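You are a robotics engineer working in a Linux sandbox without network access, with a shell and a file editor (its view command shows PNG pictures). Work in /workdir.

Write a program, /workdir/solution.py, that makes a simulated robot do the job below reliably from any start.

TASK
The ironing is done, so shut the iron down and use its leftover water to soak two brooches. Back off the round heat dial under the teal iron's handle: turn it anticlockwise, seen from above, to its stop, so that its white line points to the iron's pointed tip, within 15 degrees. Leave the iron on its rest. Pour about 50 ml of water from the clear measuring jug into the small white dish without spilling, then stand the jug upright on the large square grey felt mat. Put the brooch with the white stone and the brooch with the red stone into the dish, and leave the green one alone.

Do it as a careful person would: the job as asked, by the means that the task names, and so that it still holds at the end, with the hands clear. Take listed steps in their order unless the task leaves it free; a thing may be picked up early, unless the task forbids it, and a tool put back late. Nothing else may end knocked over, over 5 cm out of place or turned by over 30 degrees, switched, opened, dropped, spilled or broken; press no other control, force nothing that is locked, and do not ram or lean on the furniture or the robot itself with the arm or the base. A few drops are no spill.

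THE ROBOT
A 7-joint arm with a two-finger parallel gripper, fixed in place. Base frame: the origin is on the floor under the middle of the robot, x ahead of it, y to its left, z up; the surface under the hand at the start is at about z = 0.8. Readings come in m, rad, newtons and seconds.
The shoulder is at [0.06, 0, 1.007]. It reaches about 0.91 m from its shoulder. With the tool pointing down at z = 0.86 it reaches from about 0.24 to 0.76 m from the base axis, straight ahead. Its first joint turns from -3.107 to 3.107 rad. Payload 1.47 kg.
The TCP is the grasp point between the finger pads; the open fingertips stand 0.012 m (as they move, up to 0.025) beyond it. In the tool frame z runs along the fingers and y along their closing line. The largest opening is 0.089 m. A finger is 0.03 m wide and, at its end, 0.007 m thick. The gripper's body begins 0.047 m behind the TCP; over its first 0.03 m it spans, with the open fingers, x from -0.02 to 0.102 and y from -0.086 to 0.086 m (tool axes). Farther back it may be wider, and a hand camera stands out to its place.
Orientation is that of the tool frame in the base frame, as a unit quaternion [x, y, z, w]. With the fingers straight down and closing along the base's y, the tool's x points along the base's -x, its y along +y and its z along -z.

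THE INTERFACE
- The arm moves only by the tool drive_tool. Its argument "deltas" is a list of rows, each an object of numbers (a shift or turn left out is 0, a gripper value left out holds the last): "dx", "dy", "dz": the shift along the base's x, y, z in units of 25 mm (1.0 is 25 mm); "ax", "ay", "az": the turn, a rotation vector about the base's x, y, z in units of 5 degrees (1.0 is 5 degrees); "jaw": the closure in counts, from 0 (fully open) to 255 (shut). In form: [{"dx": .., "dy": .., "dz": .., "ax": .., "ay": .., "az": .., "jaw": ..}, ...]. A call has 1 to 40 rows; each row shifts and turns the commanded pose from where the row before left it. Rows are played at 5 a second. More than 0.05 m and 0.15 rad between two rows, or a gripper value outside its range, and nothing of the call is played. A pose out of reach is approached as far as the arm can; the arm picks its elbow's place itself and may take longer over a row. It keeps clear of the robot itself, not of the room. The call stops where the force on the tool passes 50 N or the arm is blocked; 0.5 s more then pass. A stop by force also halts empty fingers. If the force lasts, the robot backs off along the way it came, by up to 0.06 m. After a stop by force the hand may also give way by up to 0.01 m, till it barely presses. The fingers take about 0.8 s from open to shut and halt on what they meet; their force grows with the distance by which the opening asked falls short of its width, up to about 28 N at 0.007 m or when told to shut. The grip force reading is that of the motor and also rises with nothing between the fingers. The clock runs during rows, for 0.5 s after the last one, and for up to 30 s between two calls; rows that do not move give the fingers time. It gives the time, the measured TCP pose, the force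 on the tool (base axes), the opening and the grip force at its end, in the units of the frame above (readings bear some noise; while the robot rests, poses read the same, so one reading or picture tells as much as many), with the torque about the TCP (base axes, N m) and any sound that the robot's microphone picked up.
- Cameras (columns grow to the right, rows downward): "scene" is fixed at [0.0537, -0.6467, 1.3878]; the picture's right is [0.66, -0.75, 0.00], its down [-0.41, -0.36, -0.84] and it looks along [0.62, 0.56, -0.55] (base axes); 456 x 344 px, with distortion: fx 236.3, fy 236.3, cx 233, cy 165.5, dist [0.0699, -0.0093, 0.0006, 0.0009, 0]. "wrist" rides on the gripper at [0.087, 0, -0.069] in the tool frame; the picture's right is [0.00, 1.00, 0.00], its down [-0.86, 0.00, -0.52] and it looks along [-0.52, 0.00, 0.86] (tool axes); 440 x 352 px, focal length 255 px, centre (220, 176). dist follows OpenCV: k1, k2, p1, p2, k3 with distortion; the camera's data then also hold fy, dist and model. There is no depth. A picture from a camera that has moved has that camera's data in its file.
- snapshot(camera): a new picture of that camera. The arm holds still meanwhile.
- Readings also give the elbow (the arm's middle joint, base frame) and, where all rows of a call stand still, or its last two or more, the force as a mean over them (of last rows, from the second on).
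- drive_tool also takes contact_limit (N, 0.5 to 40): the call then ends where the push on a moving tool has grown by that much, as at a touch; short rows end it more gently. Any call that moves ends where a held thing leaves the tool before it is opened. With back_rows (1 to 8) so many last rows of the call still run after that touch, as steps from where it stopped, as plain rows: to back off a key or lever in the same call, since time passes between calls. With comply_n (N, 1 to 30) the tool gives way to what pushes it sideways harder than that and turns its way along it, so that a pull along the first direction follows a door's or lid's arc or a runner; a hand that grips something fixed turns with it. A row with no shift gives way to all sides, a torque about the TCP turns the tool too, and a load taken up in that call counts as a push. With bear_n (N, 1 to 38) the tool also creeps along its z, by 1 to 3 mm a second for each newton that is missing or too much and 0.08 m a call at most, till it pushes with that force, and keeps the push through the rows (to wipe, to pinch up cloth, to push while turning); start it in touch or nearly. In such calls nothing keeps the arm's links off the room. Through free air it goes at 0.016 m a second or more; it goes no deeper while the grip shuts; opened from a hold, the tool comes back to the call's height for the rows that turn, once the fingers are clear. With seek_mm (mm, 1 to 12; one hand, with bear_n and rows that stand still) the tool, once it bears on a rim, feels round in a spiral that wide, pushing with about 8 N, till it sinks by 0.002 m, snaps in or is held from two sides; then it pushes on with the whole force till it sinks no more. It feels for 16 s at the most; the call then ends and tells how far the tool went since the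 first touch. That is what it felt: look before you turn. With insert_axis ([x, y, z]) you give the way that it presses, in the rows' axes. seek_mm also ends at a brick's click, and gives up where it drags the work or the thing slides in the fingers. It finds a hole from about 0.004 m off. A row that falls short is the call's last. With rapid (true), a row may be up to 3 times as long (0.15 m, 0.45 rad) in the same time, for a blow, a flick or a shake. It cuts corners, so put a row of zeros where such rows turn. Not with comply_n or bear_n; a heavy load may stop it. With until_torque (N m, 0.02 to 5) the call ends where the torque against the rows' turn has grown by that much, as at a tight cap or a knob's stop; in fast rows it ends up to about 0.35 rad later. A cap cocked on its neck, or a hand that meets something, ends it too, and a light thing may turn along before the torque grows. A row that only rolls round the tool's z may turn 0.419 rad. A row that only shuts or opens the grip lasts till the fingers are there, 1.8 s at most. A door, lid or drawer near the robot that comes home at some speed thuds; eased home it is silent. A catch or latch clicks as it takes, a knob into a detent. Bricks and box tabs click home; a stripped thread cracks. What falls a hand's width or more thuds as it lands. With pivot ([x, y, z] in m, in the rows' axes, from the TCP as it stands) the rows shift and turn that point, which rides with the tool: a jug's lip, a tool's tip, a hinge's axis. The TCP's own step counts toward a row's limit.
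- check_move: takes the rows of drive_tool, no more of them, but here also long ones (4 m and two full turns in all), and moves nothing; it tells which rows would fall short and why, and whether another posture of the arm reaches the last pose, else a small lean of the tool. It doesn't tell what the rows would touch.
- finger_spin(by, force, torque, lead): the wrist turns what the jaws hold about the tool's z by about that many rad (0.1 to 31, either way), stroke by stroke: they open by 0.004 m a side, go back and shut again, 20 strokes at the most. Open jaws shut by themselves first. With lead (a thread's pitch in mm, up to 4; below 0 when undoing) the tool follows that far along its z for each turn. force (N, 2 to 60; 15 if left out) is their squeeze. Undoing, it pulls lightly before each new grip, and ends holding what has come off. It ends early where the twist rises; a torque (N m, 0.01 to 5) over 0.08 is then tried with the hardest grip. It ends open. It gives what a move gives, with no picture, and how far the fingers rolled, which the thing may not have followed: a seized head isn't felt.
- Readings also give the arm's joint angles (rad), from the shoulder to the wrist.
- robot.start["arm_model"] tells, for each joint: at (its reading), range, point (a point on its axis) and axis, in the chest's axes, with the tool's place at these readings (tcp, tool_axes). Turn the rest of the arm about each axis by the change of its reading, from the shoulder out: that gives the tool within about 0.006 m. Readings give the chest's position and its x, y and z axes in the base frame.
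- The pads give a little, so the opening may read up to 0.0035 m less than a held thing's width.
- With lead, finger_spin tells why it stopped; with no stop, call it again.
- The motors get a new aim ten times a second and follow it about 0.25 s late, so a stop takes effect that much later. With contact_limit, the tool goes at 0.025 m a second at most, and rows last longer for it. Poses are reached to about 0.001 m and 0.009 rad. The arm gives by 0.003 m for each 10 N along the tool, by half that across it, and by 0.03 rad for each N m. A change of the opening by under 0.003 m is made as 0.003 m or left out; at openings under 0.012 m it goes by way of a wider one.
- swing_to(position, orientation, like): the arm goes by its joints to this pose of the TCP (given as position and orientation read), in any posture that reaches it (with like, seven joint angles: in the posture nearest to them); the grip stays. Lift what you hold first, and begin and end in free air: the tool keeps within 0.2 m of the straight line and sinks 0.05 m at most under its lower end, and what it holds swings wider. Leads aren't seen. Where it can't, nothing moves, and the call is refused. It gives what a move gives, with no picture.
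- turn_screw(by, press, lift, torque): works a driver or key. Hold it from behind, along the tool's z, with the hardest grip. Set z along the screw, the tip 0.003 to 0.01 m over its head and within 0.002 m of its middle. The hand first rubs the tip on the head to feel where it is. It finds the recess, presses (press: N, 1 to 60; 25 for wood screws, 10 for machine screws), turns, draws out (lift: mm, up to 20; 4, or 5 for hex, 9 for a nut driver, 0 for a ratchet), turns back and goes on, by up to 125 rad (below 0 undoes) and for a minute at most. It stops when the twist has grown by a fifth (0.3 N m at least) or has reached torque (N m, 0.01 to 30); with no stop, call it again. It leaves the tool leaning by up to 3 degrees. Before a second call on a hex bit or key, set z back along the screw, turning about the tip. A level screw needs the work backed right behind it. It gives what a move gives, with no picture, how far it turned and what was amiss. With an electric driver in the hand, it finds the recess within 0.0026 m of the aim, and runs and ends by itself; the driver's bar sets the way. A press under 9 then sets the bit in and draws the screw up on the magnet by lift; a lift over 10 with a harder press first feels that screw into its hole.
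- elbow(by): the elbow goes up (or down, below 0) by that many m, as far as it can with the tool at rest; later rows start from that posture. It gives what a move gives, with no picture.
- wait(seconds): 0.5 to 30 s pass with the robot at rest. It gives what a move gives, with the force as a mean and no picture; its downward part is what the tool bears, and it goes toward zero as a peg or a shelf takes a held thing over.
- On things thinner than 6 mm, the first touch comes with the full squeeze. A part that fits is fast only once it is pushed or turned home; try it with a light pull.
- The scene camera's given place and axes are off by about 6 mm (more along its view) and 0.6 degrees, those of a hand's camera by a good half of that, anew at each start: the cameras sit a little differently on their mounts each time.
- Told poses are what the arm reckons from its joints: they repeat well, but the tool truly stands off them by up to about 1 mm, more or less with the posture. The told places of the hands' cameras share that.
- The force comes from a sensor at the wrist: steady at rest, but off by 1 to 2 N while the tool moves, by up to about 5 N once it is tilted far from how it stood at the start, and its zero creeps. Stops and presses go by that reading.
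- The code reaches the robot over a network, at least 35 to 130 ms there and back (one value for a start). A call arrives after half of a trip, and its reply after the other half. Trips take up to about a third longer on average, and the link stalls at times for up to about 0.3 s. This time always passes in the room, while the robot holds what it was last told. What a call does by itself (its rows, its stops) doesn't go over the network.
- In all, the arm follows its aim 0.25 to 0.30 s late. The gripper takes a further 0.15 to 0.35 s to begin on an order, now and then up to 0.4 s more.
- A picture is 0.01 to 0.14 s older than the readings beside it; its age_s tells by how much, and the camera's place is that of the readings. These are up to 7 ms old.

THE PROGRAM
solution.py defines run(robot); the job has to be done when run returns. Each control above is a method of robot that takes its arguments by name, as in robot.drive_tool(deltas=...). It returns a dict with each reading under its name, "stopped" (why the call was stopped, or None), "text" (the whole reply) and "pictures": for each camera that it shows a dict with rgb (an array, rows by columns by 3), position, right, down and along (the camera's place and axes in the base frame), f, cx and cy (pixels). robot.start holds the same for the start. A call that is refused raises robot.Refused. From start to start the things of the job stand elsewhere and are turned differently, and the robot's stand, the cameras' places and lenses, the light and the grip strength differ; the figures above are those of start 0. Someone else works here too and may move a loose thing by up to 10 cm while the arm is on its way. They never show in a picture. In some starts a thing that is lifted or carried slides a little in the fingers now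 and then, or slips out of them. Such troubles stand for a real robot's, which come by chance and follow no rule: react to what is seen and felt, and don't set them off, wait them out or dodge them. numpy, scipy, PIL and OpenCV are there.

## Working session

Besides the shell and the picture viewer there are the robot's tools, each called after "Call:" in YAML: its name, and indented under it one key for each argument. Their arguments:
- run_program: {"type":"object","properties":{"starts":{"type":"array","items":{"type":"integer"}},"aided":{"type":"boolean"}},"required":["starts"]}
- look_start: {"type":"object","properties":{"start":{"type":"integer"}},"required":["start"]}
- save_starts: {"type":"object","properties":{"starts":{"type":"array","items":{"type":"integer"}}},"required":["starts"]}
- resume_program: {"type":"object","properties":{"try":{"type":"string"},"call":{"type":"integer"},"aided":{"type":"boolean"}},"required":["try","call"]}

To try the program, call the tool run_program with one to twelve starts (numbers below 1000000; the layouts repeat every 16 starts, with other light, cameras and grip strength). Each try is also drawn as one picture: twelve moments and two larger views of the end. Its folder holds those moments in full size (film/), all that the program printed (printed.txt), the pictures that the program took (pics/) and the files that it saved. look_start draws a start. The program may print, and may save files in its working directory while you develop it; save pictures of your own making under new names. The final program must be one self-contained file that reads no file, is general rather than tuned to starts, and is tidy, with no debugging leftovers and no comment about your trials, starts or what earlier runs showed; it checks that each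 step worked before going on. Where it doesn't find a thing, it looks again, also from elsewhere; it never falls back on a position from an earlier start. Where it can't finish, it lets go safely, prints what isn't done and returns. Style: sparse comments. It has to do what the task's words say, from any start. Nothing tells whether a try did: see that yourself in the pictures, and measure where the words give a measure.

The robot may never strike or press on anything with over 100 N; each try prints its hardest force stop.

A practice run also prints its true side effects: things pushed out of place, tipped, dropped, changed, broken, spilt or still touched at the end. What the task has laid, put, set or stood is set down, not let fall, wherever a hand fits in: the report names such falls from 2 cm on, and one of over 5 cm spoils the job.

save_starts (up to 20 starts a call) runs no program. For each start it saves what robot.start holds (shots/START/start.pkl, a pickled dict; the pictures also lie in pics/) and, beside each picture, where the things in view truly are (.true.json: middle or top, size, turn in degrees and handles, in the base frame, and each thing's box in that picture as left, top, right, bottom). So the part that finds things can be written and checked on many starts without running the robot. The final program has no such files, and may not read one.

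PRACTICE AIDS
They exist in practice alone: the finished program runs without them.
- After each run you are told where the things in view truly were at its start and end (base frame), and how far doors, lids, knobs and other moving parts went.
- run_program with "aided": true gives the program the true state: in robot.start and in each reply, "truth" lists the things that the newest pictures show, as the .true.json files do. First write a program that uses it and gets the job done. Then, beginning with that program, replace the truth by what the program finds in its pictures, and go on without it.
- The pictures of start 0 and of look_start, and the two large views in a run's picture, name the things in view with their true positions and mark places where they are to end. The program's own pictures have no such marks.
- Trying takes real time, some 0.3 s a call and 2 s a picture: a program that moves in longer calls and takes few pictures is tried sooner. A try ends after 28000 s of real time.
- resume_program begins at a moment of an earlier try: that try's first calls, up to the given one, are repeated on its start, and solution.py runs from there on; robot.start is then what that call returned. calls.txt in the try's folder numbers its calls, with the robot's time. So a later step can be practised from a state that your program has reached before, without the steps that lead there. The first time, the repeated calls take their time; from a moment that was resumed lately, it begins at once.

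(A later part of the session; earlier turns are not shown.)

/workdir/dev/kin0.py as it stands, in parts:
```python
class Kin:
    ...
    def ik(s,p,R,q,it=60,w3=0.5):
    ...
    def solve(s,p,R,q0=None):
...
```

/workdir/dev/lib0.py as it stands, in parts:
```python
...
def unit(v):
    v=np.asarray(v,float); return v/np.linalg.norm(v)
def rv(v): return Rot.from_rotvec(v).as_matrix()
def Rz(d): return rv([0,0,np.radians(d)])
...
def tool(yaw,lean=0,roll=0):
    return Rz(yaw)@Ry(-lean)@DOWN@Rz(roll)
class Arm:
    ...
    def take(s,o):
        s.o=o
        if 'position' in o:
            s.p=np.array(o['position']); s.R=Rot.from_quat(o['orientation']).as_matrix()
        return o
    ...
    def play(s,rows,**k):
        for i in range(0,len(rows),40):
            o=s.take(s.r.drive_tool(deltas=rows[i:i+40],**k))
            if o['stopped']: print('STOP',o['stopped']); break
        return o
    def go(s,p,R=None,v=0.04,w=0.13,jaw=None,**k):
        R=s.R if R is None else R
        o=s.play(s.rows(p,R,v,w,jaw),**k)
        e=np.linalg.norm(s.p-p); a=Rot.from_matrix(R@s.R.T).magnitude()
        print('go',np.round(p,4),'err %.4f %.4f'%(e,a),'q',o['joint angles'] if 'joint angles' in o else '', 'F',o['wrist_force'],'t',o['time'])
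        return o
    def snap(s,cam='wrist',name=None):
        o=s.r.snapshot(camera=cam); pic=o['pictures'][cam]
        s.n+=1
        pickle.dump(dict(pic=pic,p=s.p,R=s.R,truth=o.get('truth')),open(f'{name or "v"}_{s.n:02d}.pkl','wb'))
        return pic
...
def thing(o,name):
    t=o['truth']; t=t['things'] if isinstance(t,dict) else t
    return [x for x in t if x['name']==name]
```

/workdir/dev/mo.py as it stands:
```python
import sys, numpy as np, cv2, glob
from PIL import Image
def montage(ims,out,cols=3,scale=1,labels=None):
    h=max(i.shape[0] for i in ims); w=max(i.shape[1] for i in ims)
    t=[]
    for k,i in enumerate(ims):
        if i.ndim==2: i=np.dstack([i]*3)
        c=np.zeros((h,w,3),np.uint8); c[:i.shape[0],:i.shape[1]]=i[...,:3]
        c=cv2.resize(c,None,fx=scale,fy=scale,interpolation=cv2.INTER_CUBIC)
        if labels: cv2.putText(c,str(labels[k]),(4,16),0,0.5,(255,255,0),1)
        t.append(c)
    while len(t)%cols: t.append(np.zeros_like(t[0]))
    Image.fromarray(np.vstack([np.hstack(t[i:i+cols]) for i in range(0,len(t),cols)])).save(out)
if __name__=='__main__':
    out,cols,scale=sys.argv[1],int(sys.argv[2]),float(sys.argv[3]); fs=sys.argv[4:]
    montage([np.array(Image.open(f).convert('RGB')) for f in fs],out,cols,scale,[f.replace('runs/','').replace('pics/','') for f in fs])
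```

View /workdir/out/a.png

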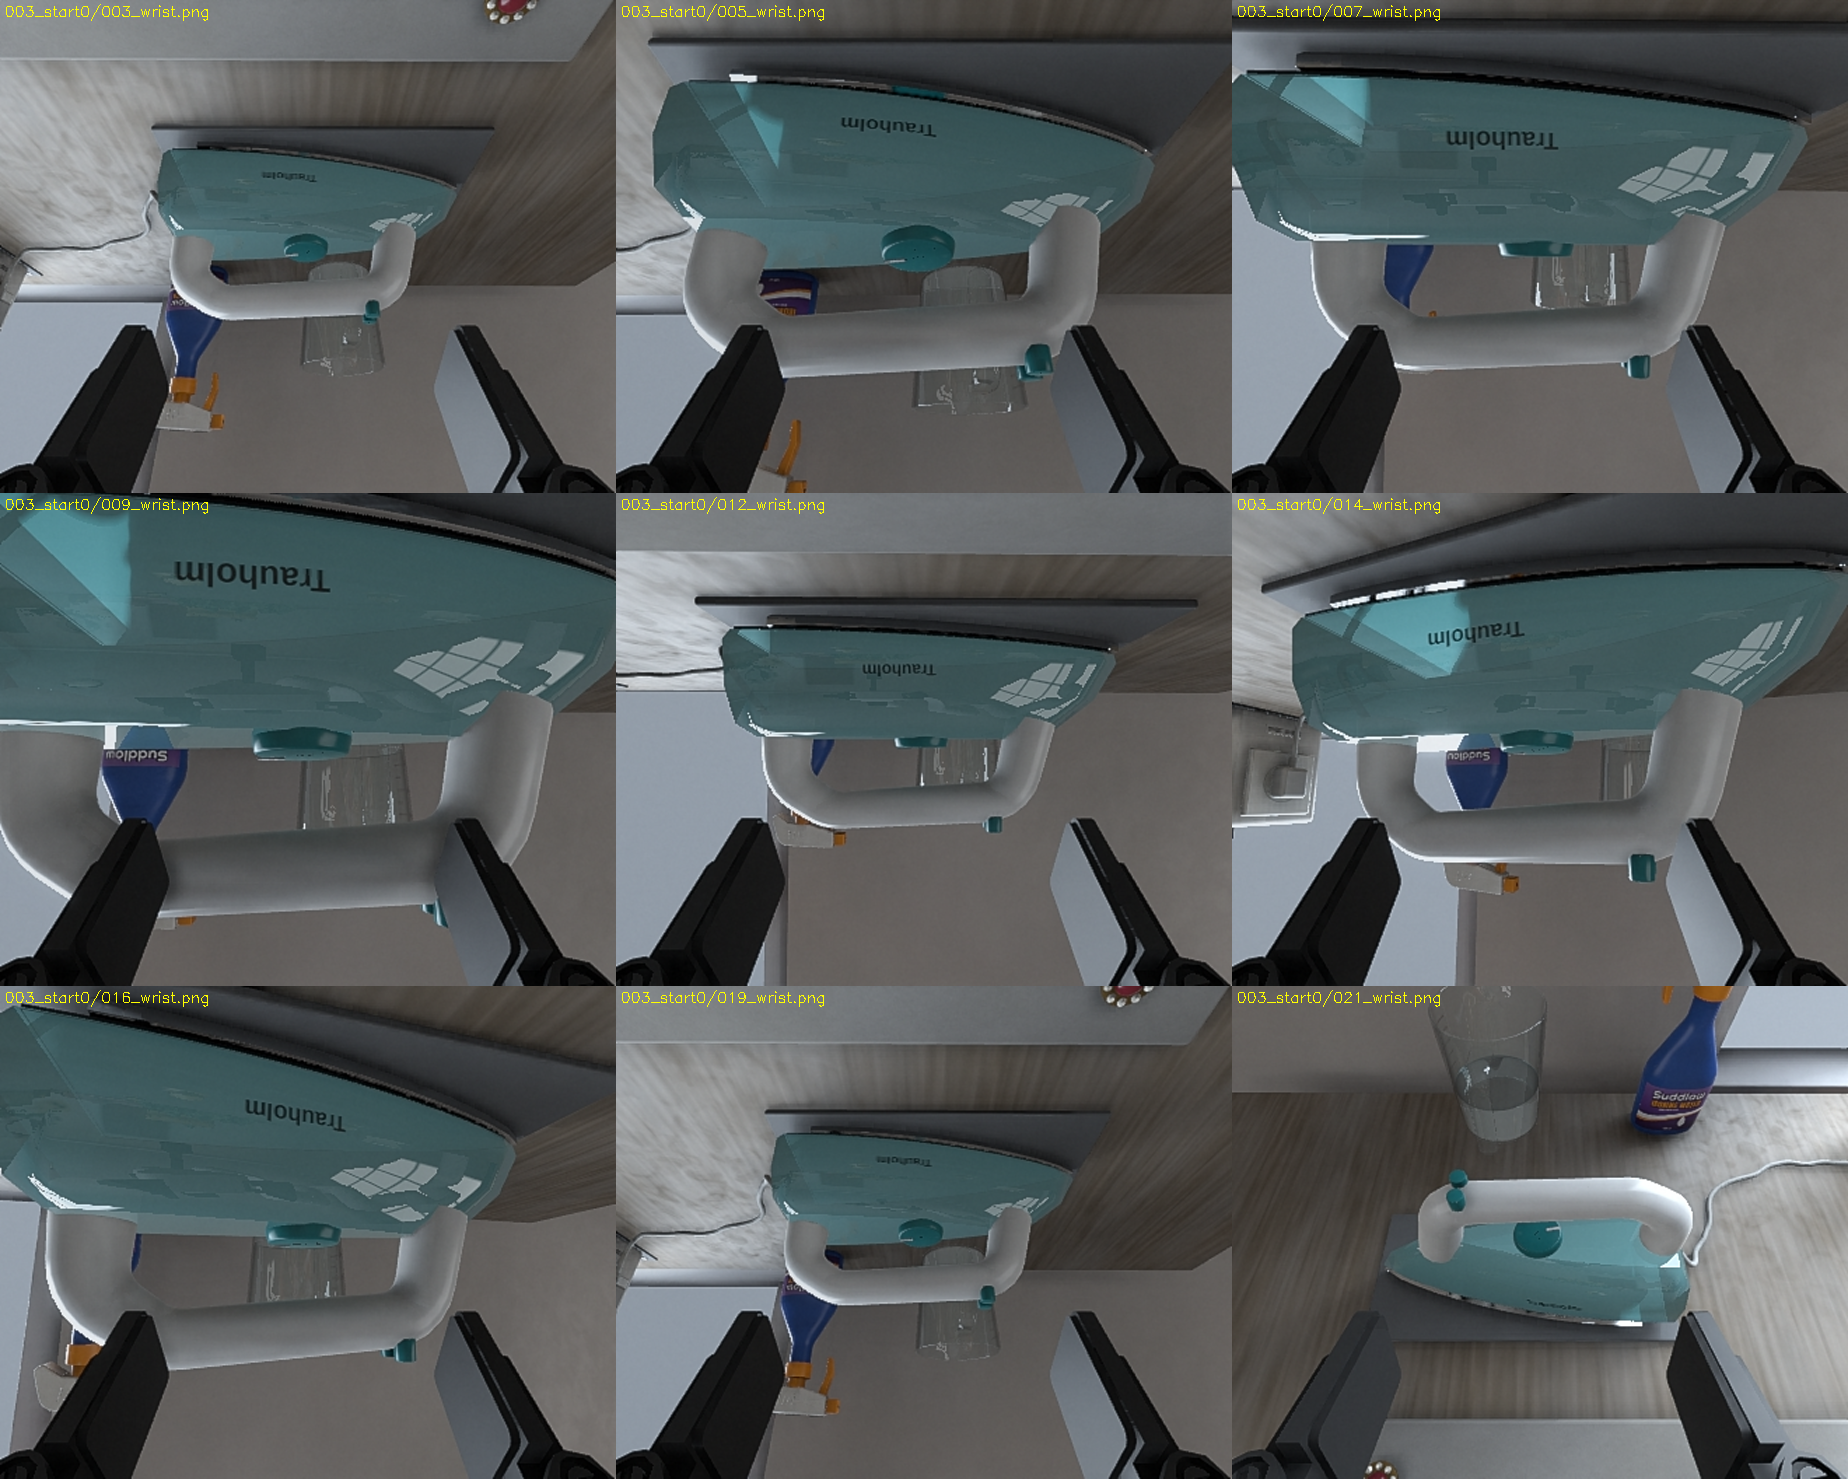

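View /workdir/out/b.png

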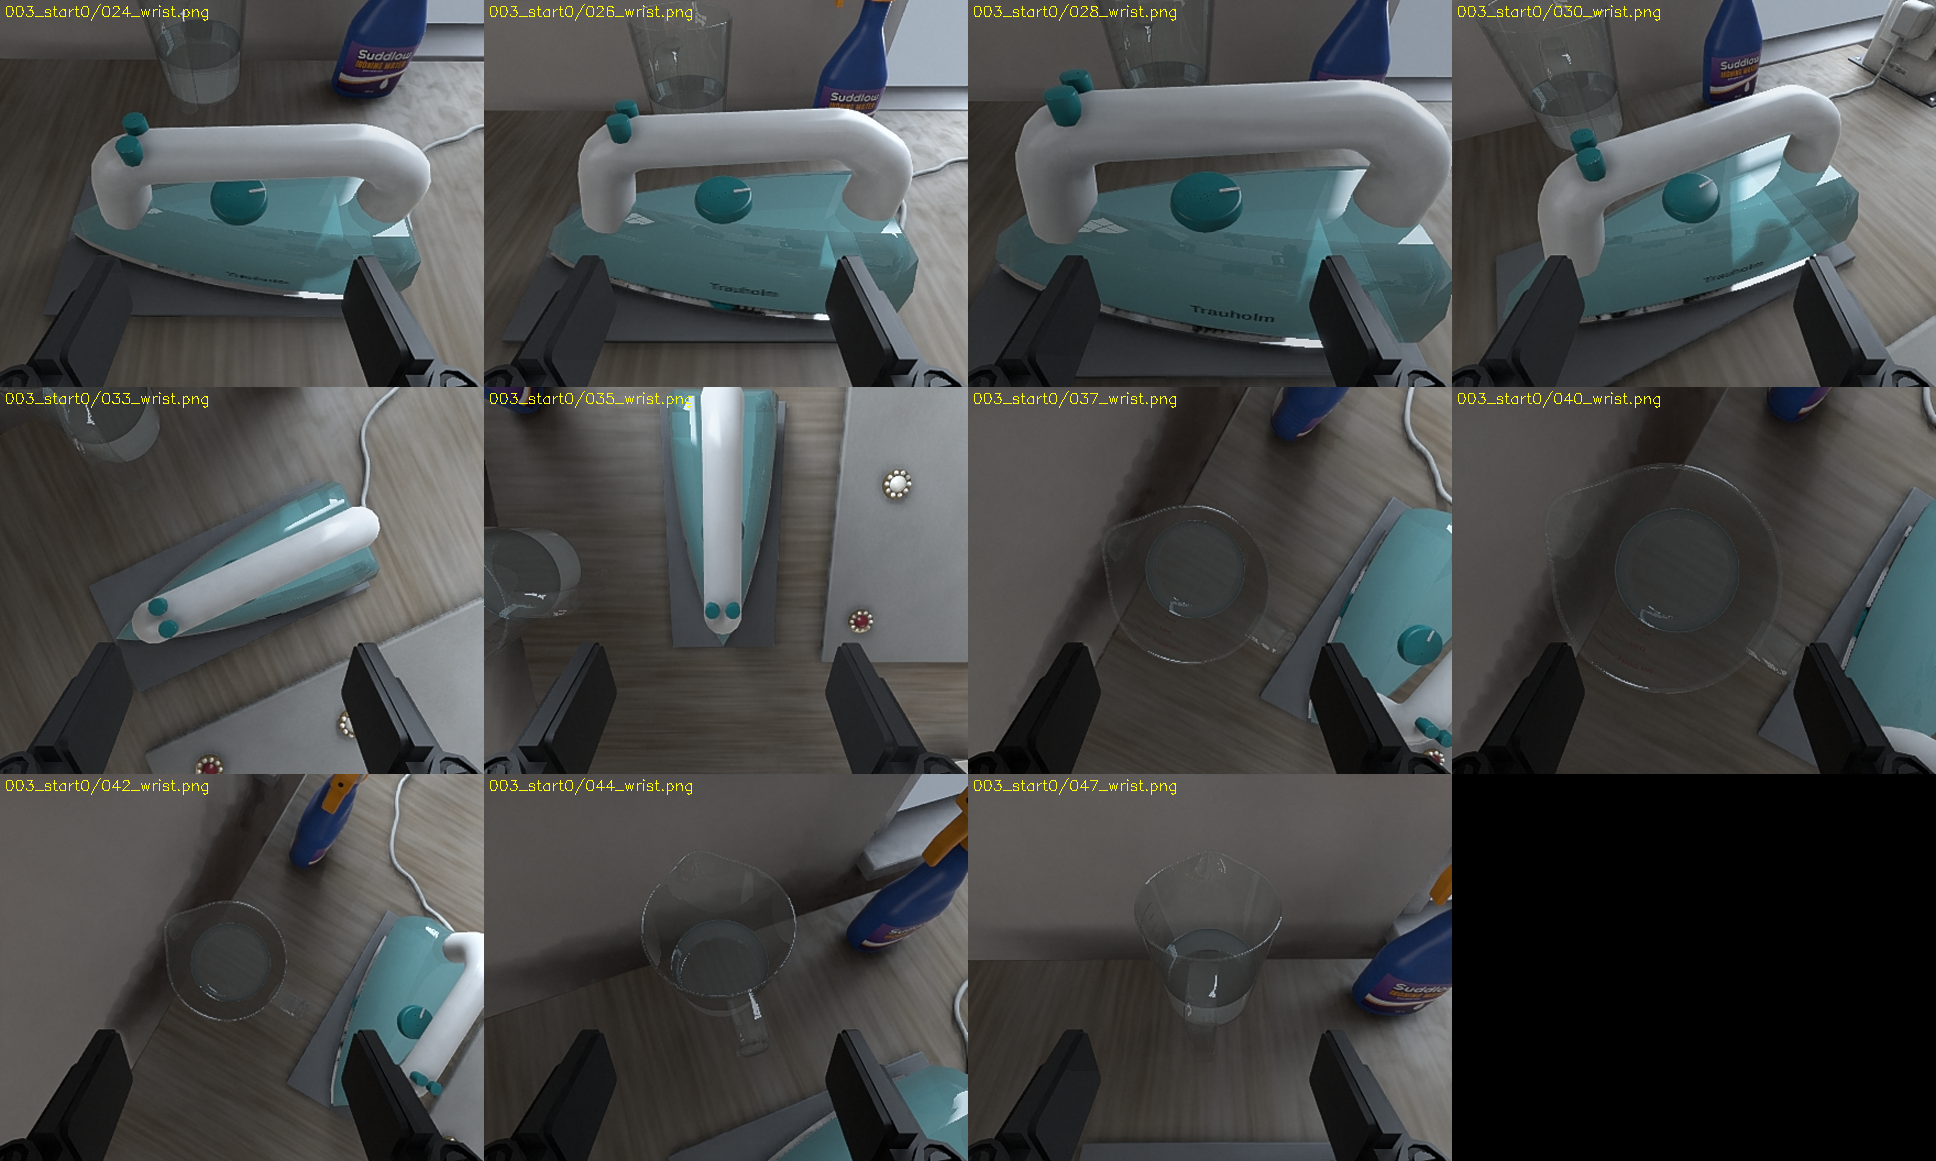

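```bash
cd /workdir; cat > dev/vis.py <<'E'
import sys; sys.path.insert(0,'dev')
exec(open('dev/lib0.py').read())
import cv2, glob, json
from PIL import Image
from mo import montage
np.set_printoptions(precision=4,suppress=True,linewidth=200)
def load(f): return pickle.load(open(f,'rb'))
def proj(pic,P):
    d=np.asarray(P)-pic['position']
    z=d@pic['along']
    return np.stack([pic['cx']+pic['f']*(d@pic['right'])/z,pic['cy']+pic['f']*(d@pic['down'])/z],-1)
def ray(pic,u,v):
    return unit(pic['along']+pic['right']*(u-pic['cx'])/pic['f']+pic['down']*(v-pic['cy'])/pic['f'])
def plane(pic,o,eu,ev,w,h,res=0.0004,grid=0.01,gain=1):
    us=np.arange(-w,w,res); vs=np.arange(h,-h,-res)
    P=np.asarray(o)+us[None,:,None]*np.array(eu)+vs[:,None,None]*np.array(ev)
    uv=proj(pic,P).astype(np.float32)-0.5
    im=cv2.remap(pic['rgb'],uv[...,0],uv[...,1],cv2.INTER_CUBIC)
    im=np.clip(im*float(gain),0,255).astype(np.uint8)
    if grid:
        for i in range(-50,50):
            for j in range(-50,50):
                x=int(round((i*grid+w)/res)); y=int(round((h-j*grid)/res))
                cv2.circle(im,(x,y),2 if (i%5==0 and j%5==0) else 0,(255,255,0) if i and j else (255,0,0),-1)
    return im
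E
cat > dev/t2.py <<'E'
exec(open('dev/vis.py').read())
fs=sorted(glob.glob('runs/003_start0/iron_*.pkl')); print(fs)
ims=[plane(load(fs[i])['pic'],[0.665,0.24,0.88],[1,0,0],[0,0,1],0.17,0.09,gain=1.3) for i in (2,4,3)]
ims+=[plane(load(fs[i])['pic'],[0.665,0.24,0.889],[1,0,0],[0,1,0],0.17,0.09,gain=1.3) for i in (11,9,14)]
montage(ims,'out/a.png',2)
for f in fs[:3]:
    d=load(f); p=d['pic']; print(d['R'].T@(p['position']-d['p']), d['R'].T@p['along'], d['R'].T@p['right'],p['f'])
E
python3 dev/t2.py
```

```text
['runs/003_start0/iron_01.pkl', 'runs/003_start0/iron_02.pkl', 'runs/003_start0/iron_03.pkl', 'runs/003_start0/iron_04.pkl', 'runs/003_start0/iron_05.pkl', 'runs/003_start0/iron_06.pkl', 'runs/003_start0/iron_07.pkl', 'runs/003_start0/iron_08.pkl', 'runs/003_start0/iron_09.pkl', 'runs/003_start0/iron_10.pkl', 'runs/003_start0/iron_11.pkl', 'runs/003_start0/iron_12.pkl', 'runs/003_start0/iron_13.pkl', 'runs/003_start0/iron_14.pkl', 'runs/003_start0/iron_15.pkl']
[ 0.0862  0.0004 -0.0695] [-0.5154  0.0018  0.857 ] [ 0.0016  1.     -0.0011] 255.4
[ 0.0864  0.0007 -0.0695] [-0.5163  0.0016  0.8565] [0.0029 1.     0.    ] 255.4
[ 0.0863  0.0004 -0.0693] [-0.5161  0.0037  0.8565] [ 0.0016  1.     -0.0033] 255.4
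```

View /workdir/out/a.png

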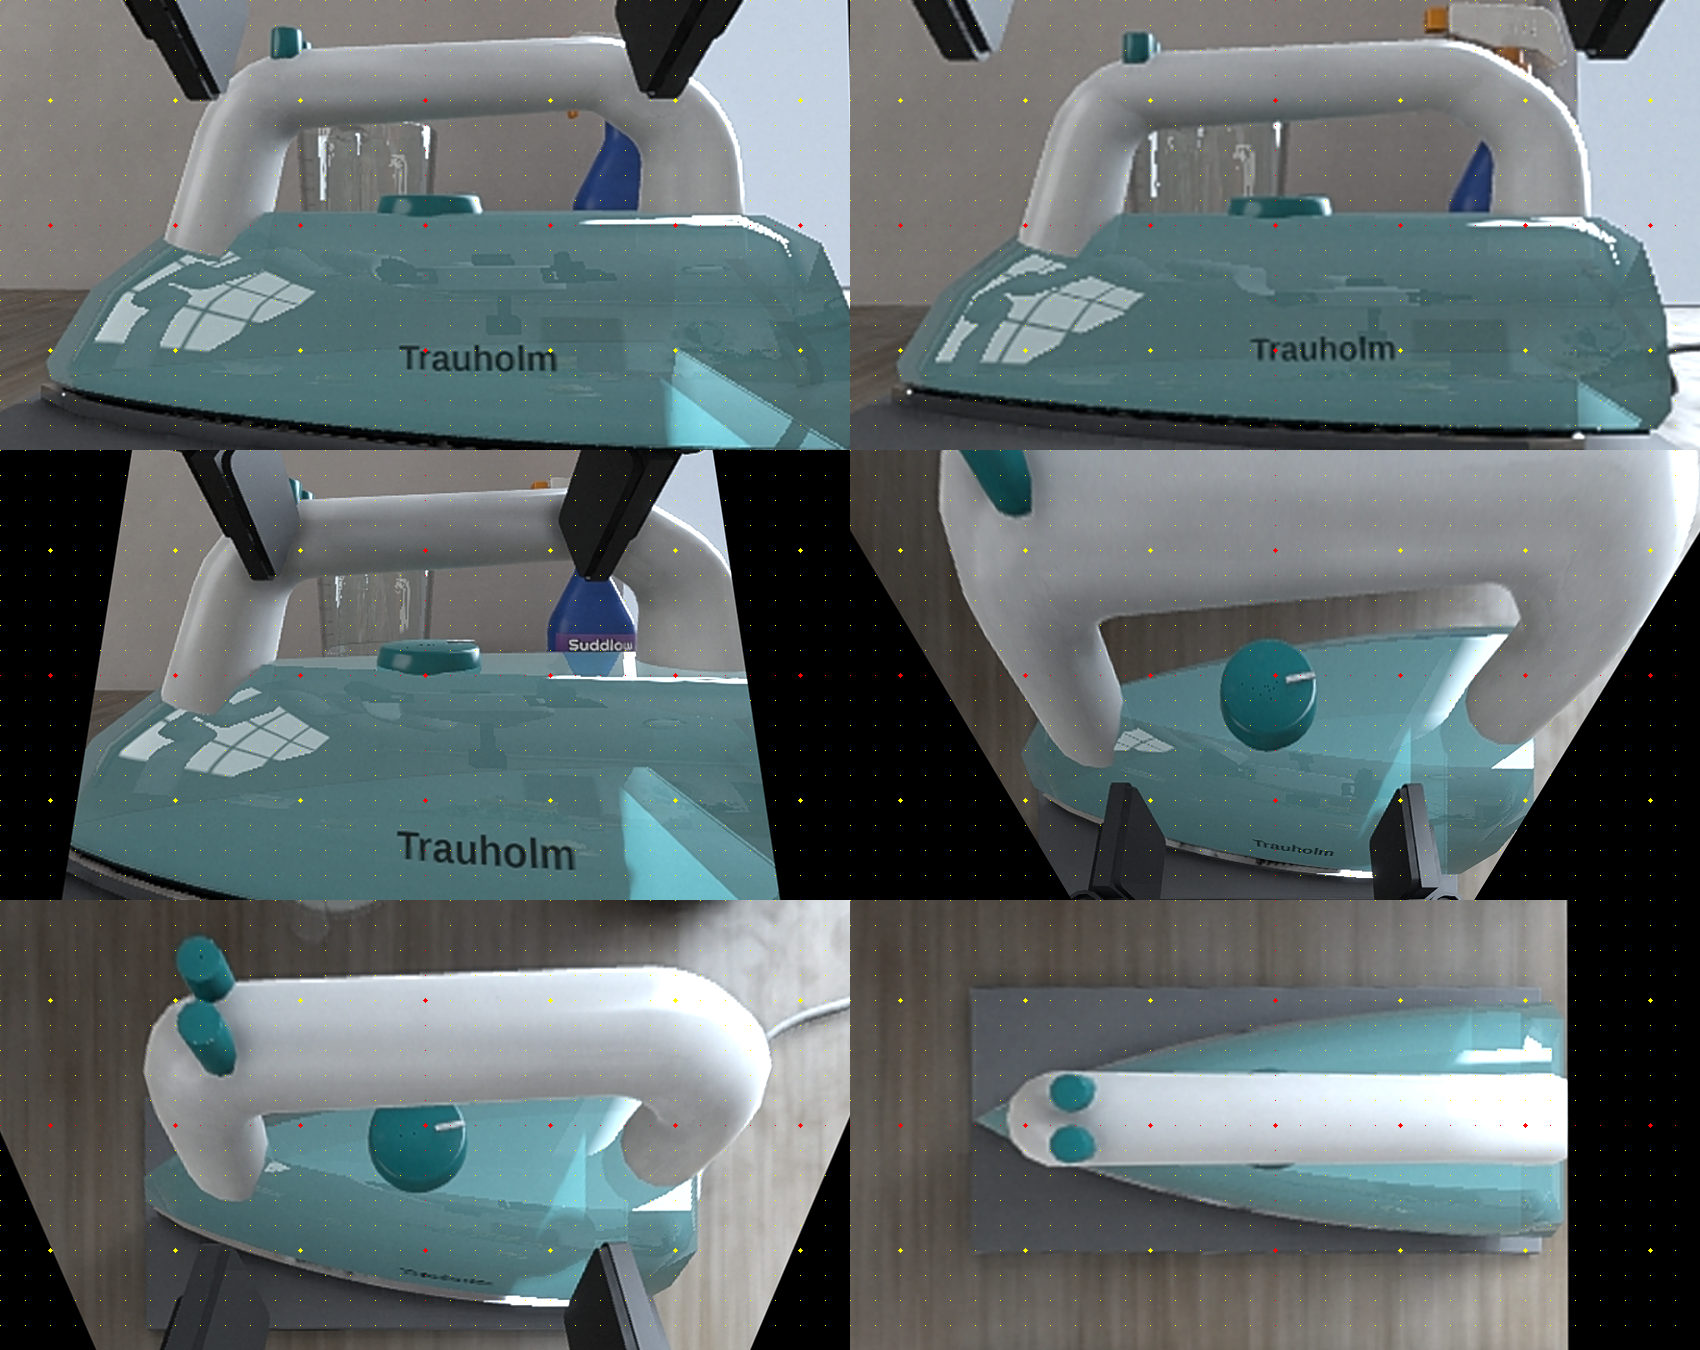

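```bash
cd /workdir; cat >> dev/vis.py <<'E'
def corrected(pic,x):
    # x: shift (3) and turn (3) in the camera's own axes
    C=np.stack([pic['right'],pic['down'],pic['along']],1)
    q=dict(pic); q['position']=pic['position']+C@x[:3]
    C=C@rv(x[3:6]); q['right'],q['down'],q['along']=C.T
    return q
def ba(pics,verbose=True):
    from scipy.optimize import least_squares
    sift=cv2.SIFT_create(contrastThreshold=0.015)
    F=[]
    for p in pics:
        g=cv2.cvtColor(p['rgb'],cv2.COLOR_RGB2GRAY); m=np.full(g.shape,255,np.uint8); m[220:,:135]=0; m[220:,300:]=0
        k,d=sift.detectAndCompute(cv2.resize(g,None,fx=2,fy=2,interpolation=cv2.INTER_CUBIC),cv2.resize(m,None,fx=2,fy=2))
        F.append(((np.array([a.pt for a in k])+0.25)/2,d))
    M=[]
    for i in range(len(pics)):
        for j in range(i):
            ms=cv2.BFMatcher().knnMatch(F[i][1],F[j][1],k=2)
            g=[(m.queryIdx,m.trainIdx) for m,n in ms if m.distance<0.65*n.distance]
            if len(g)>=5:
                g=np.array(g)[:60]; M.append((i,j,F[i][0][g[:,0]],F[j][0][g[:,1]]))
    def rays(p,uv):
        r=p['along']+p['right']*((uv[:,:1]-p['cx'])/p['f'])+p['down']*((uv[:,1:]-p['cy'])/p['f']); return r/np.linalg.norm(r,axis=1,keepdims=True)
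    def res(x):
        P=[corrected(p,x*1e-3) for p in pics]; out=[]
        for i,j,a,b in M:
            t=unit(P[i]['position']-P[j]['position']); ra=rays(P[i],a); rb=rays(P[j],b)
            na=np.cross(t,ra); nb=np.cross(t,rb)
            out.append(255*(na*rb).sum(1)/np.sqrt((na**2).sum(1)+(nb**2).sum(1)))
        return np.concatenate(out)
    r=least_squares(res,np.zeros(6),loss='cauchy',f_scale=2); r=least_squares(res,r.x,loss='cauchy',f_scale=0.5)
    if verbose: print('n',len(r.fun),'med0',np.median(abs(res(np.zeros(6)))),'med',np.median(abs(r.fun)),'x mm/mrad',r.x,'sd',0.5*np.sqrt(np.diag(np.linalg.inv(r.jac.T@r.jac))))
    return r.x*1e-3
E
cat > dev/t3.py <<'E'
exec(open('dev/vis.py').read())
fs=sorted(glob.glob('runs/003_start0/*.pkl'))
pics=[load(f)['pic'] for f in fs]
x=ba(pics)
pics2=[load(f)['pic'] for f in sorted(glob.glob('runs/002_start0/*.pkl'))]
ba(pics2)
x=ba(pics+pics2)
np.save('out/x0.npy',x)
ims=[plane(corrected(pics[i],x),[0.665,0.24,0.88],[1,0,0],[0,0,1],0.17,0.09,gain=1.3) for i in (2,3)]
ims+=[plane(corrected(pics[i],x),[0.665,0.24,0.889],[1,0,0],[0,1,0],0.17,0.09,gain=1.3) for i in (11,14)]
ims+=[plane(corrected(pics[i],x),[0.613,0.455,0.945],[1,0,0],[0,1,0],0.17,0.09,gain=2.3) for i in (16,18)]
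montage(ims,'out/a.png',2)
E
python3 dev/t3.py
```

```text
n 2260 med0 4.004816539708122 med 3.6660735964539244 x mm/mrad [ 2.0247 -3.7778  0.1497 -4.6093  1.5252  0.2773] sd [0.1325 0.2721 0.5204 0.6499 0.4408 1.0886]
n 1292 med0 0.6895972044559987 med 0.581177015689297 x mm/mrad [-0.3417 -4.6432 -0.3449 -5.9825  7.5635 -7.1358] sd [1.1437 1.4817 1.6379 2.8828 2.5212 1.7879]
n 5750 med0 5.6010194751177975 med 5.507561465510484 x mm/mrad [ 1.8323 -4.0666  0.2585 -5.7026  2.5132 -2.1104] sd [0.1126 0.1425 0.4093 0.3266 0.3159 0.6285]
```

View /workdir/out/a.png

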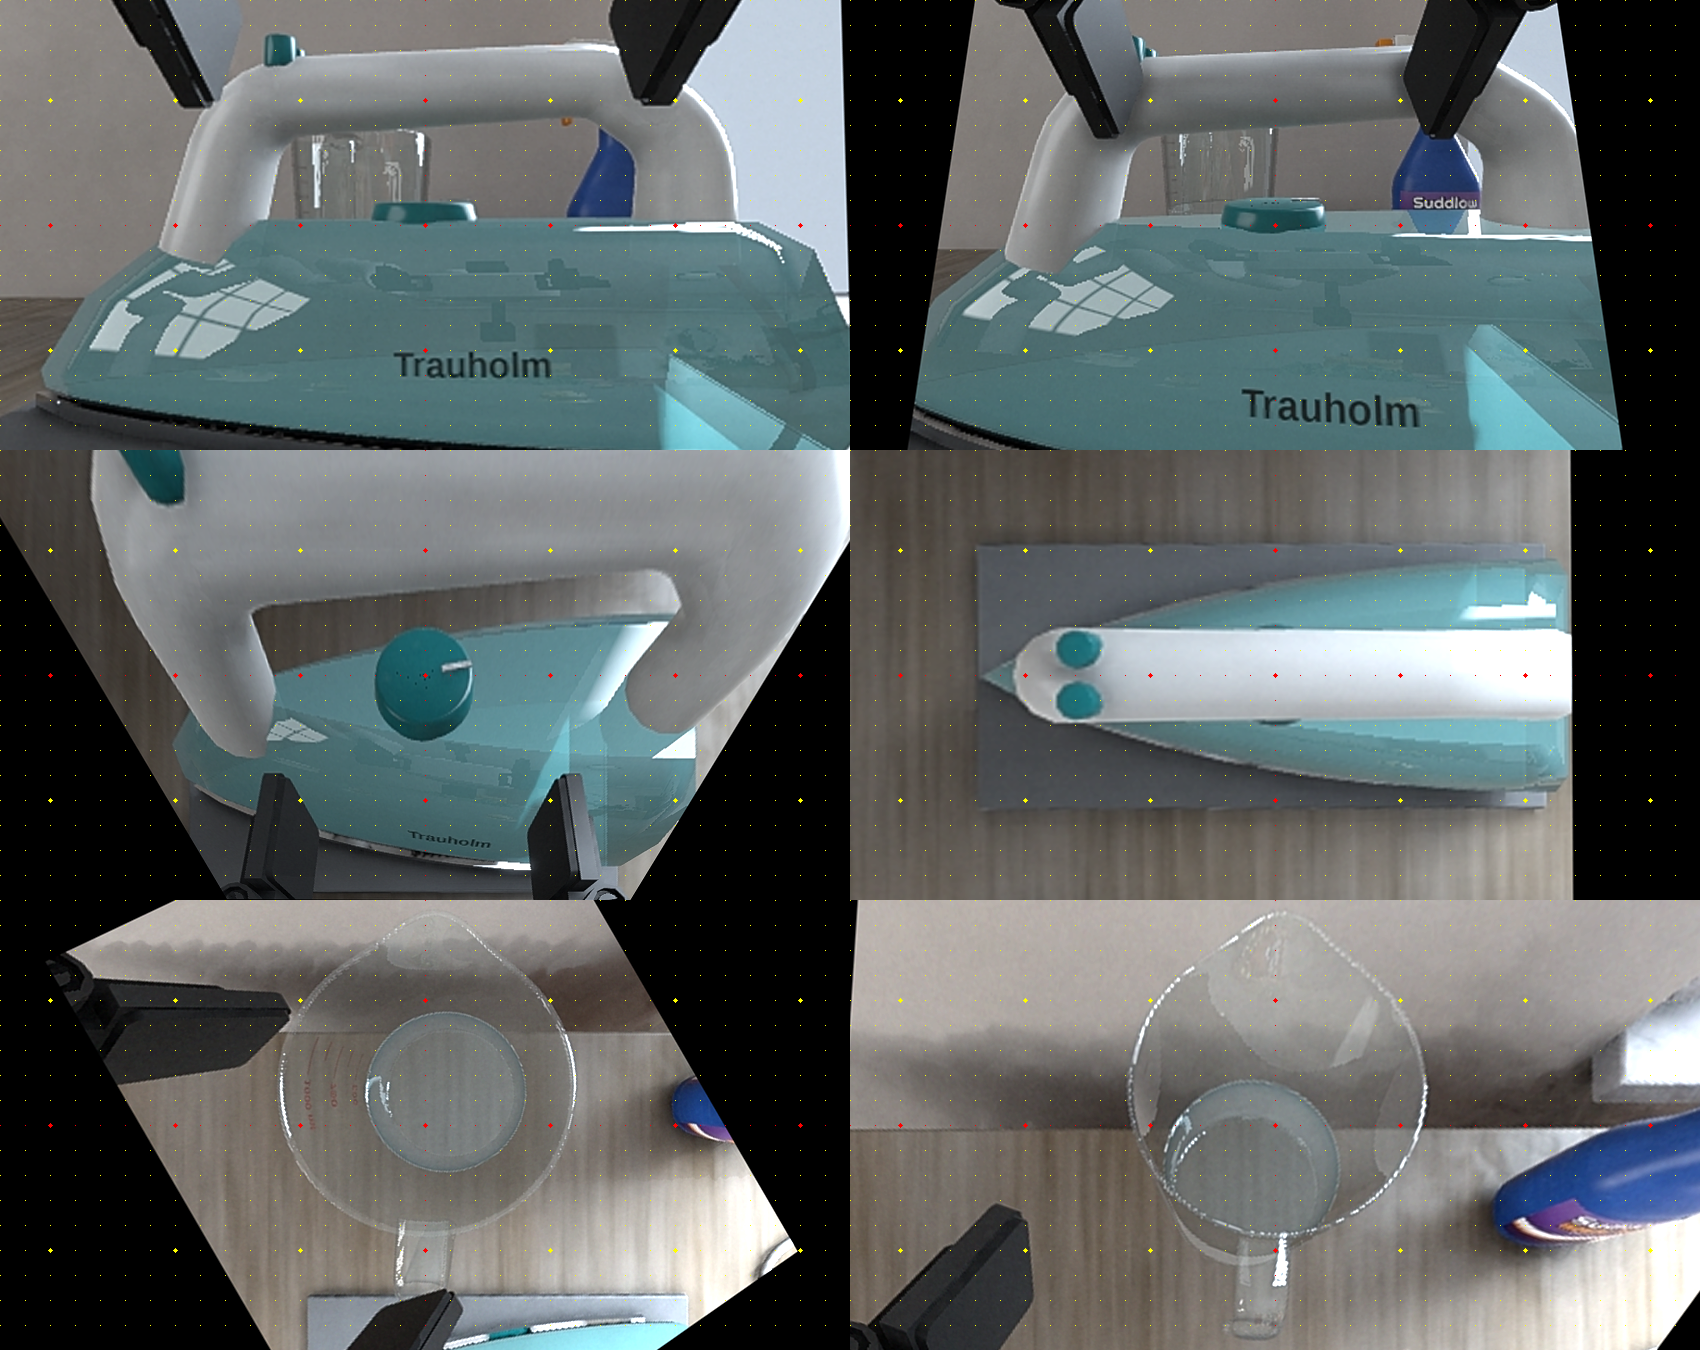

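```bash
cd /workdir; cat > dev/t3.py <<'E'
exec(open('dev/vis.py').read())
x=np.load('out/x0.npy')
pics=[corrected(load(f)['pic'],x) for f in sorted(glob.glob('runs/003_start0/*.pkl'))]
p2=[corrected(load(f)['pic'],x) for f in sorted(glob.glob('runs/002_start0/*.pkl'))]
h=np.array([np.cos(np.radians(-93)),np.sin(np.radians(-93)),0])
c=np.array([0.613,0.455,0.8])-0.016*h
ims=[plane(p2[i],c+[0,0,0.07],h,[0,0,1],0.13,0.1,res=0.0003,gain=1.7) for i in (10,9)]
ims+=[plane(pics[i],c+[0,0,0.145],h,np.cross([0,0,1],h),0.13,0.1,res=0.0003,gain=2.3) for i in (15,)]
ims+=[plane(pics[i],[0.6,0.5,0.8],[1,0,0],[0,1,0],0.39,0.3,res=0.0009,gain=1.8,grid=0.02) for i in (17,)]
montage(ims,'out/a.png',2)
E
python3 dev/t3.py
```

```text
(no output)
```

View /workdir/out/a.png

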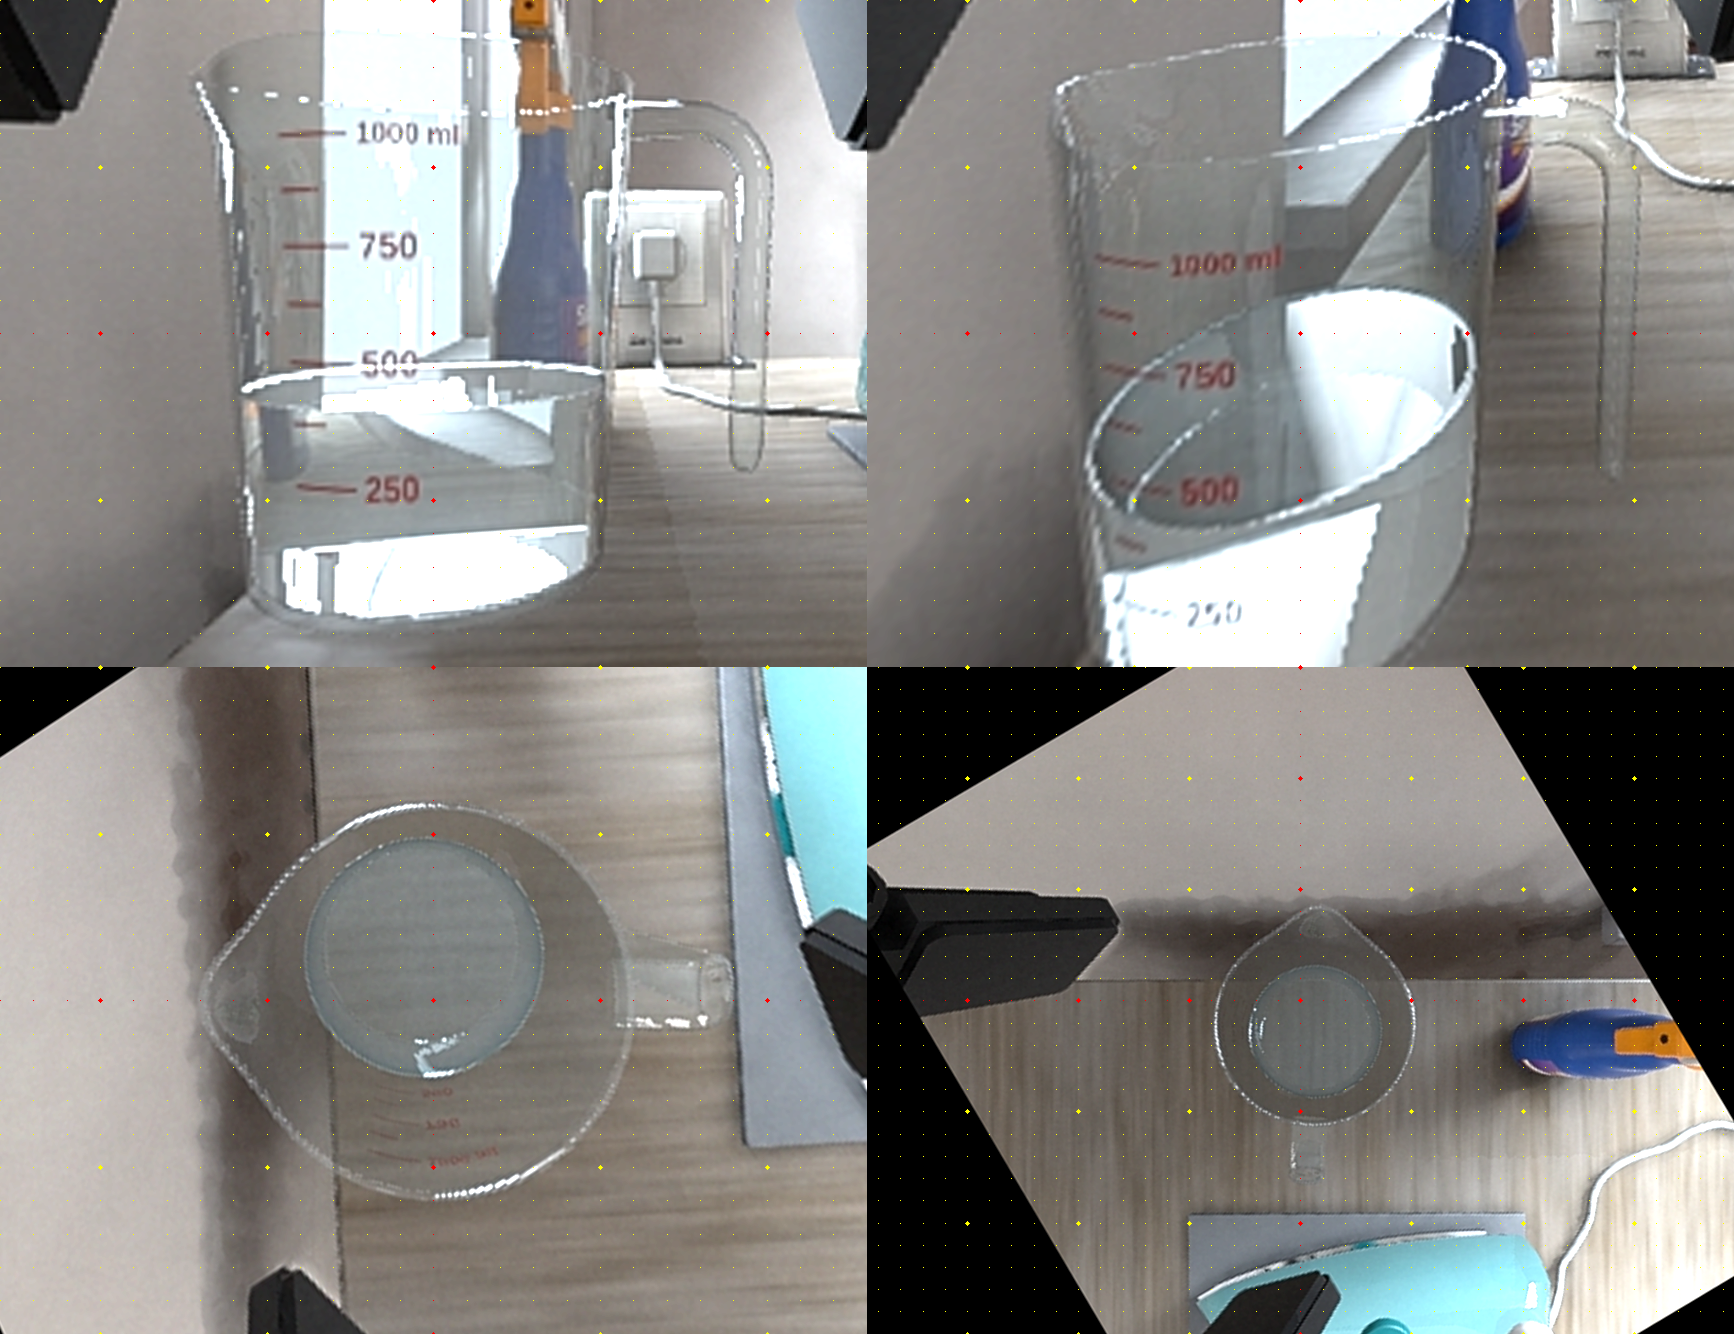

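```bash
cd /workdir; cat >> dev/lib0.py <<'E'
def tip(w): return 0.012+np.sqrt(0.055**2-(0.035465-(0.0888-w)/2)**2)-0.042039
def swing(a,K,p,R,q=None):
    q=K.solve(p,R,np.array(a.o['joint angles'])) if q is None else q
    o=a.take(a.r.swing_to(position=list(map(float,p)),orientation=list(map(float,Rot.from_matrix(R).as_quat())),like=list(map(float,q))))
    print(' swing',np.round(q,2),o['joint angles'],o['time'],np.round(a.p-p,4),o['stopped'])
def show(o,tag=''):
    print(tag,{k:o[k] for k in ('time','position','orientation','wrist_force','mean force','torque','grip_width','grip_force','stopped') if k in o},[ (k,v) for k,v in o.items() if k not in ('time','position','orientation','wrist_force','mean force','torque','grip_width','grip_force','stopped','text','truth','pictures','joint angles','elbow','chest position','chest axes',"joints allow a turn about the tool's z of")])
E
cat > dev/e3.py <<'E'
def run(robot):
    a=Arm(robot); K=Kin(robot.start)
    d=np.array(thing(robot.start,'iron heat dial')[0]['centre'])
    L=82
    def pose(yaw,u,z):
        R=tool(yaw,L,180); h=Rz(yaw)[:,0]
        corner=np.array([d[0],d[1],z])+u*h
        return corner-R@np.array([-0.015,0,tip(0.04)]),R
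    p,R=pose(90,-0.12,1.0)
    swing(a,K,p,R,K.ik(p,R,[0,0.7,0,1.5,1.4,1.4,-2.3])[0])
    for j in (30,60,90,120,150,180,210,240,255,100):
        show(a.play([{'jaw':j}]),j)
    for i in range(3): show(a.play([{}]),'zero')
    for i in range(6): show(a.play([{'az':0.04}]),'az0.2deg')
    a.go(*pose(90,-0.06,0.886)); a.snap(name='d')
    a.go(*pose(90,0.006,0.886),v=0.005,contact_limit=4); show(a.o); a.snap(name='d')
    a.go(*pose(90,0.006,0.874),v=0.0007,contact_limit=3); show(a.o); print(a.o['text'])
    z=(a.p+a.R@np.array([-0.015,0,tip(a.o['grip_width'])]))[2]; print('corner z',z)
    show(a.play([{},{},{}]))
    z+=0.0025
    a.go(*pose(90,0.006,z)); show(a.o)
    for k in range(5):
        a.go(*pose(68,0.006,z),w=0.04); show(a.o,'back')
        show(a.play([{'jaw':150},{},{}]),'shut'); a.snap(name='d')
        piv=np.array([d[0],d[1],a.p[2]])-a.p
        show(a.play([{'az':0.4}]*18,pivot=list(map(float,piv)),until_torque=0.15),'turn')
        a.snap(name='d')
        print('dial',thing(pickle.load(open(f'd_{a.n:02d}.pkl','rb')),'iron heat dial')[0]['now'])
        show(a.play([{'jaw':100}]),'open')
    a.go(*pose(90,0.006,z),w=0.04)
    a.go(*pose(90,-0.06,z+0.002),v=0.01); a.snap(name='d')
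E
cat dev/lib0.py dev/kin0.py dev/e3.py > solution.py
```

```text
(no output)
```

Call:
run_program:
  starts: [0]
  aided: true

```text
start 0: the program ran to its end; ended at 90 s after 60 calls; force stops 0; side effects: none; picture: runs/004_start0/film.png
truly, at the start (base frame, m): iron heat dial middle [0.665, 0.24, 0.885], turned to 170.0 degrees (shut 0.0, open 270.0); measuring jug middle [0.613, 0.455, 0.872], turned -93.0 degrees; trinket dish middle [0.268, -0.125, 0.812], turned 97.0 degrees; pressing mat top [0.743, -0.16, 0.811], turned -90.0 degrees; hijab brooch middle [0.713, 0.04, 0.817], turned -90.0 degrees; hijab brooch middle [0.543, 0.06, 0.817], turned -90.0 degrees; iron middle [0.65, 0.24, 0.882], turned 0.0 degrees; iron rest middle [0.65, 0.24, 0.803], turned -90.0 degrees
truly, at the end (base frame, m): iron heat dial middle [0.664, 0.239, 0.885], turned to 0.4 degrees (shut 0.0, open 270.0); measuring jug middle [0.613, 0.455, 0.872], turned -93.0 degrees; trinket dish middle [0.268, -0.125, 0.812], turned 97.0 degrees; pressing mat top [0.743, -0.16, 0.811], turned -90.0 degrees; hijab brooch middle [0.543, 0.06, 0.817], turned -90.0 degrees; iron middle [0.649, 0.239, 0.882], turned 0.0 degrees; iron rest middle [0.65, 0.24, 0.803], turned -90.0 degrees; iron cord middle [0.923, 0.335, 0.814]; water spray trigger middle [0.789, 0.46, 0.98], turned to -0.0 degrees (shut 0.0, open 20.0); water spray middle [0.82, 0.46, 0.912], turned 0.0 degrees; pressing mat middle [0.743, -0.16, 0.806], turned -90.0 degrees; left table drawer middle [0.388, 0.162, 0.676], slid to 0.0 (shut 0.0, open 0.3); hijab brooch middle [0.773, -0.22, 0.817], turned -90.0 degrees
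truly, parts that move: iron heat dial turns from 0 (shut) to 270 (open) degrees: 170 at the start, 0.4 to 170.2 on the way, 0.4 at the end; water spray trigger turns from 0 (shut) to 20 (open) degrees: -0 at the start, -0 to -0 on the way, -0 at the end; left table drawer slides from 0 (shut) to 300 (open) mm: 0 at the start, 0 to 0 on the way, 0 at the end
ip_width': 0.0536, 'grip_force': 0.0, 'stopped': None} []
shut {'time': 71.4, 'position': [0.6587, 0.2257, 0.9028], 'orientation': [0.624, 0.424, 0.544, -0.367], 'wrist_force': [2.6, 2.0, 0.2], 'mean force': [2.61, 1.92, 0.04], 'torque': [-0.07, 0.2, 0.2], 'grip_width': 0.0397, 'grip_force': 16.8, 'stopped': None} []
turn {'time': 75.7, 'position': [0.6679, 0.2249, 0.9025], 'orientation': [0.465, 0.595, 0.404, -0.516], 'wrist_force': [0.9, 4.6, -0.3], 'torque': [0.09, 0.21, 0.52], 'grip_width': 0.0397, 'grip_force': 17.0, 'stopped': None} []
dial 19.4
open {'time': 77.0, 'position': [0.669, 0.224, 0.9023], 'orientation': [0.465, 0.595, 0.404, -0.516], 'wrist_force': [3.0, 2.8, -1.2], 'mean force': [2.28, 3.43, -0.84], 'torque': [0.12, 0.22, 0.49], 'grip_width': 0.0536, 'grip_force': 0.0, 'stopped': None} []
go [0.6592 0.2256 0.9028] err 0.0008 0.0045 q [-0.11, 0.581, 0.188, 1.922, 1.785, 1.126, -2.539] F [3.1, 1.6, -1.0] t 80.8
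back {'time': 80.8, 'position': [0.6589, 0.2255, 0.9021], 'orientation': [0.624, 0.423, 0.545, -0.367], 'wrist_force': [3.1, 1.6, -1.0], 'torque': [-0.1, 0.17, 0.18], 'grip_width': 0.0536, 'grip_force': 0.1, 'stopped': None} []
shut {'time': 82.4, 'position': [0.659, 0.2259, 0.9023], 'orientation': [0.624, 0.423, 0.545, -0.367], 'wrist_force': [2.4, 2.0, 0.3], 'mean force': [2.68, 1.87, 0.01], 'torque': [-0.09, 0.19, 0.15], 'grip_width': 0.04, 'grip_force': 18.8, 'stopped': None} []
STOP stopped in row 12: the torque grew by the amount asked; the commanded pose is now the measured one
turn {'time': 85.3, 'position': [0.6635, 0.2253, 0.9026], 'orientation': [0.545, 0.522, 0.475, -0.451], 'wrist_force': [3.5, 3.0, 0.2], 'torque': [0.02, 0.17, 0.34], 'grip_width': 0.04, 'grip_force': 16.5, 'stopped': 'stopped in row 12: the torque grew by the amount asked; the commanded pose is now the measured one'} [('heard', 'click'), ('stopped in row 12', 'the torque grew by the amount asked; the commanded pose is now the measured one')]
dial 1.3
open {'time': 86.3, 'position': [0.6634, 0.2253, 0.9025], 'orientation': [0.545, 0.523, 0.475, -0.452], 'wrist_force': [2.8, 2.6, -0.3], 'mean force': [2.86, 2.58, -0.19], 'torque': [-0.01, 0.18, 0.35], 'grip_width': 0.0536, 'grip_force': 0.0, 'stopped': None} []
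go [0.665  0.2245 0.9028] err 0.0008 0.0060 q [-0.122, 0.815, 0.14, 1.529, 1.381, 1.419, -2.321] F [3.8, 2.3, -0.8] t 87.5
go [0.665  0.1585 0.9048] err 0.0005 0.0035 q [-0.215, 0.827, 0.106, 1.494, 1.314, 1.525, -2.318] F [3.2, 2.4, -0.7] t 89.5
```

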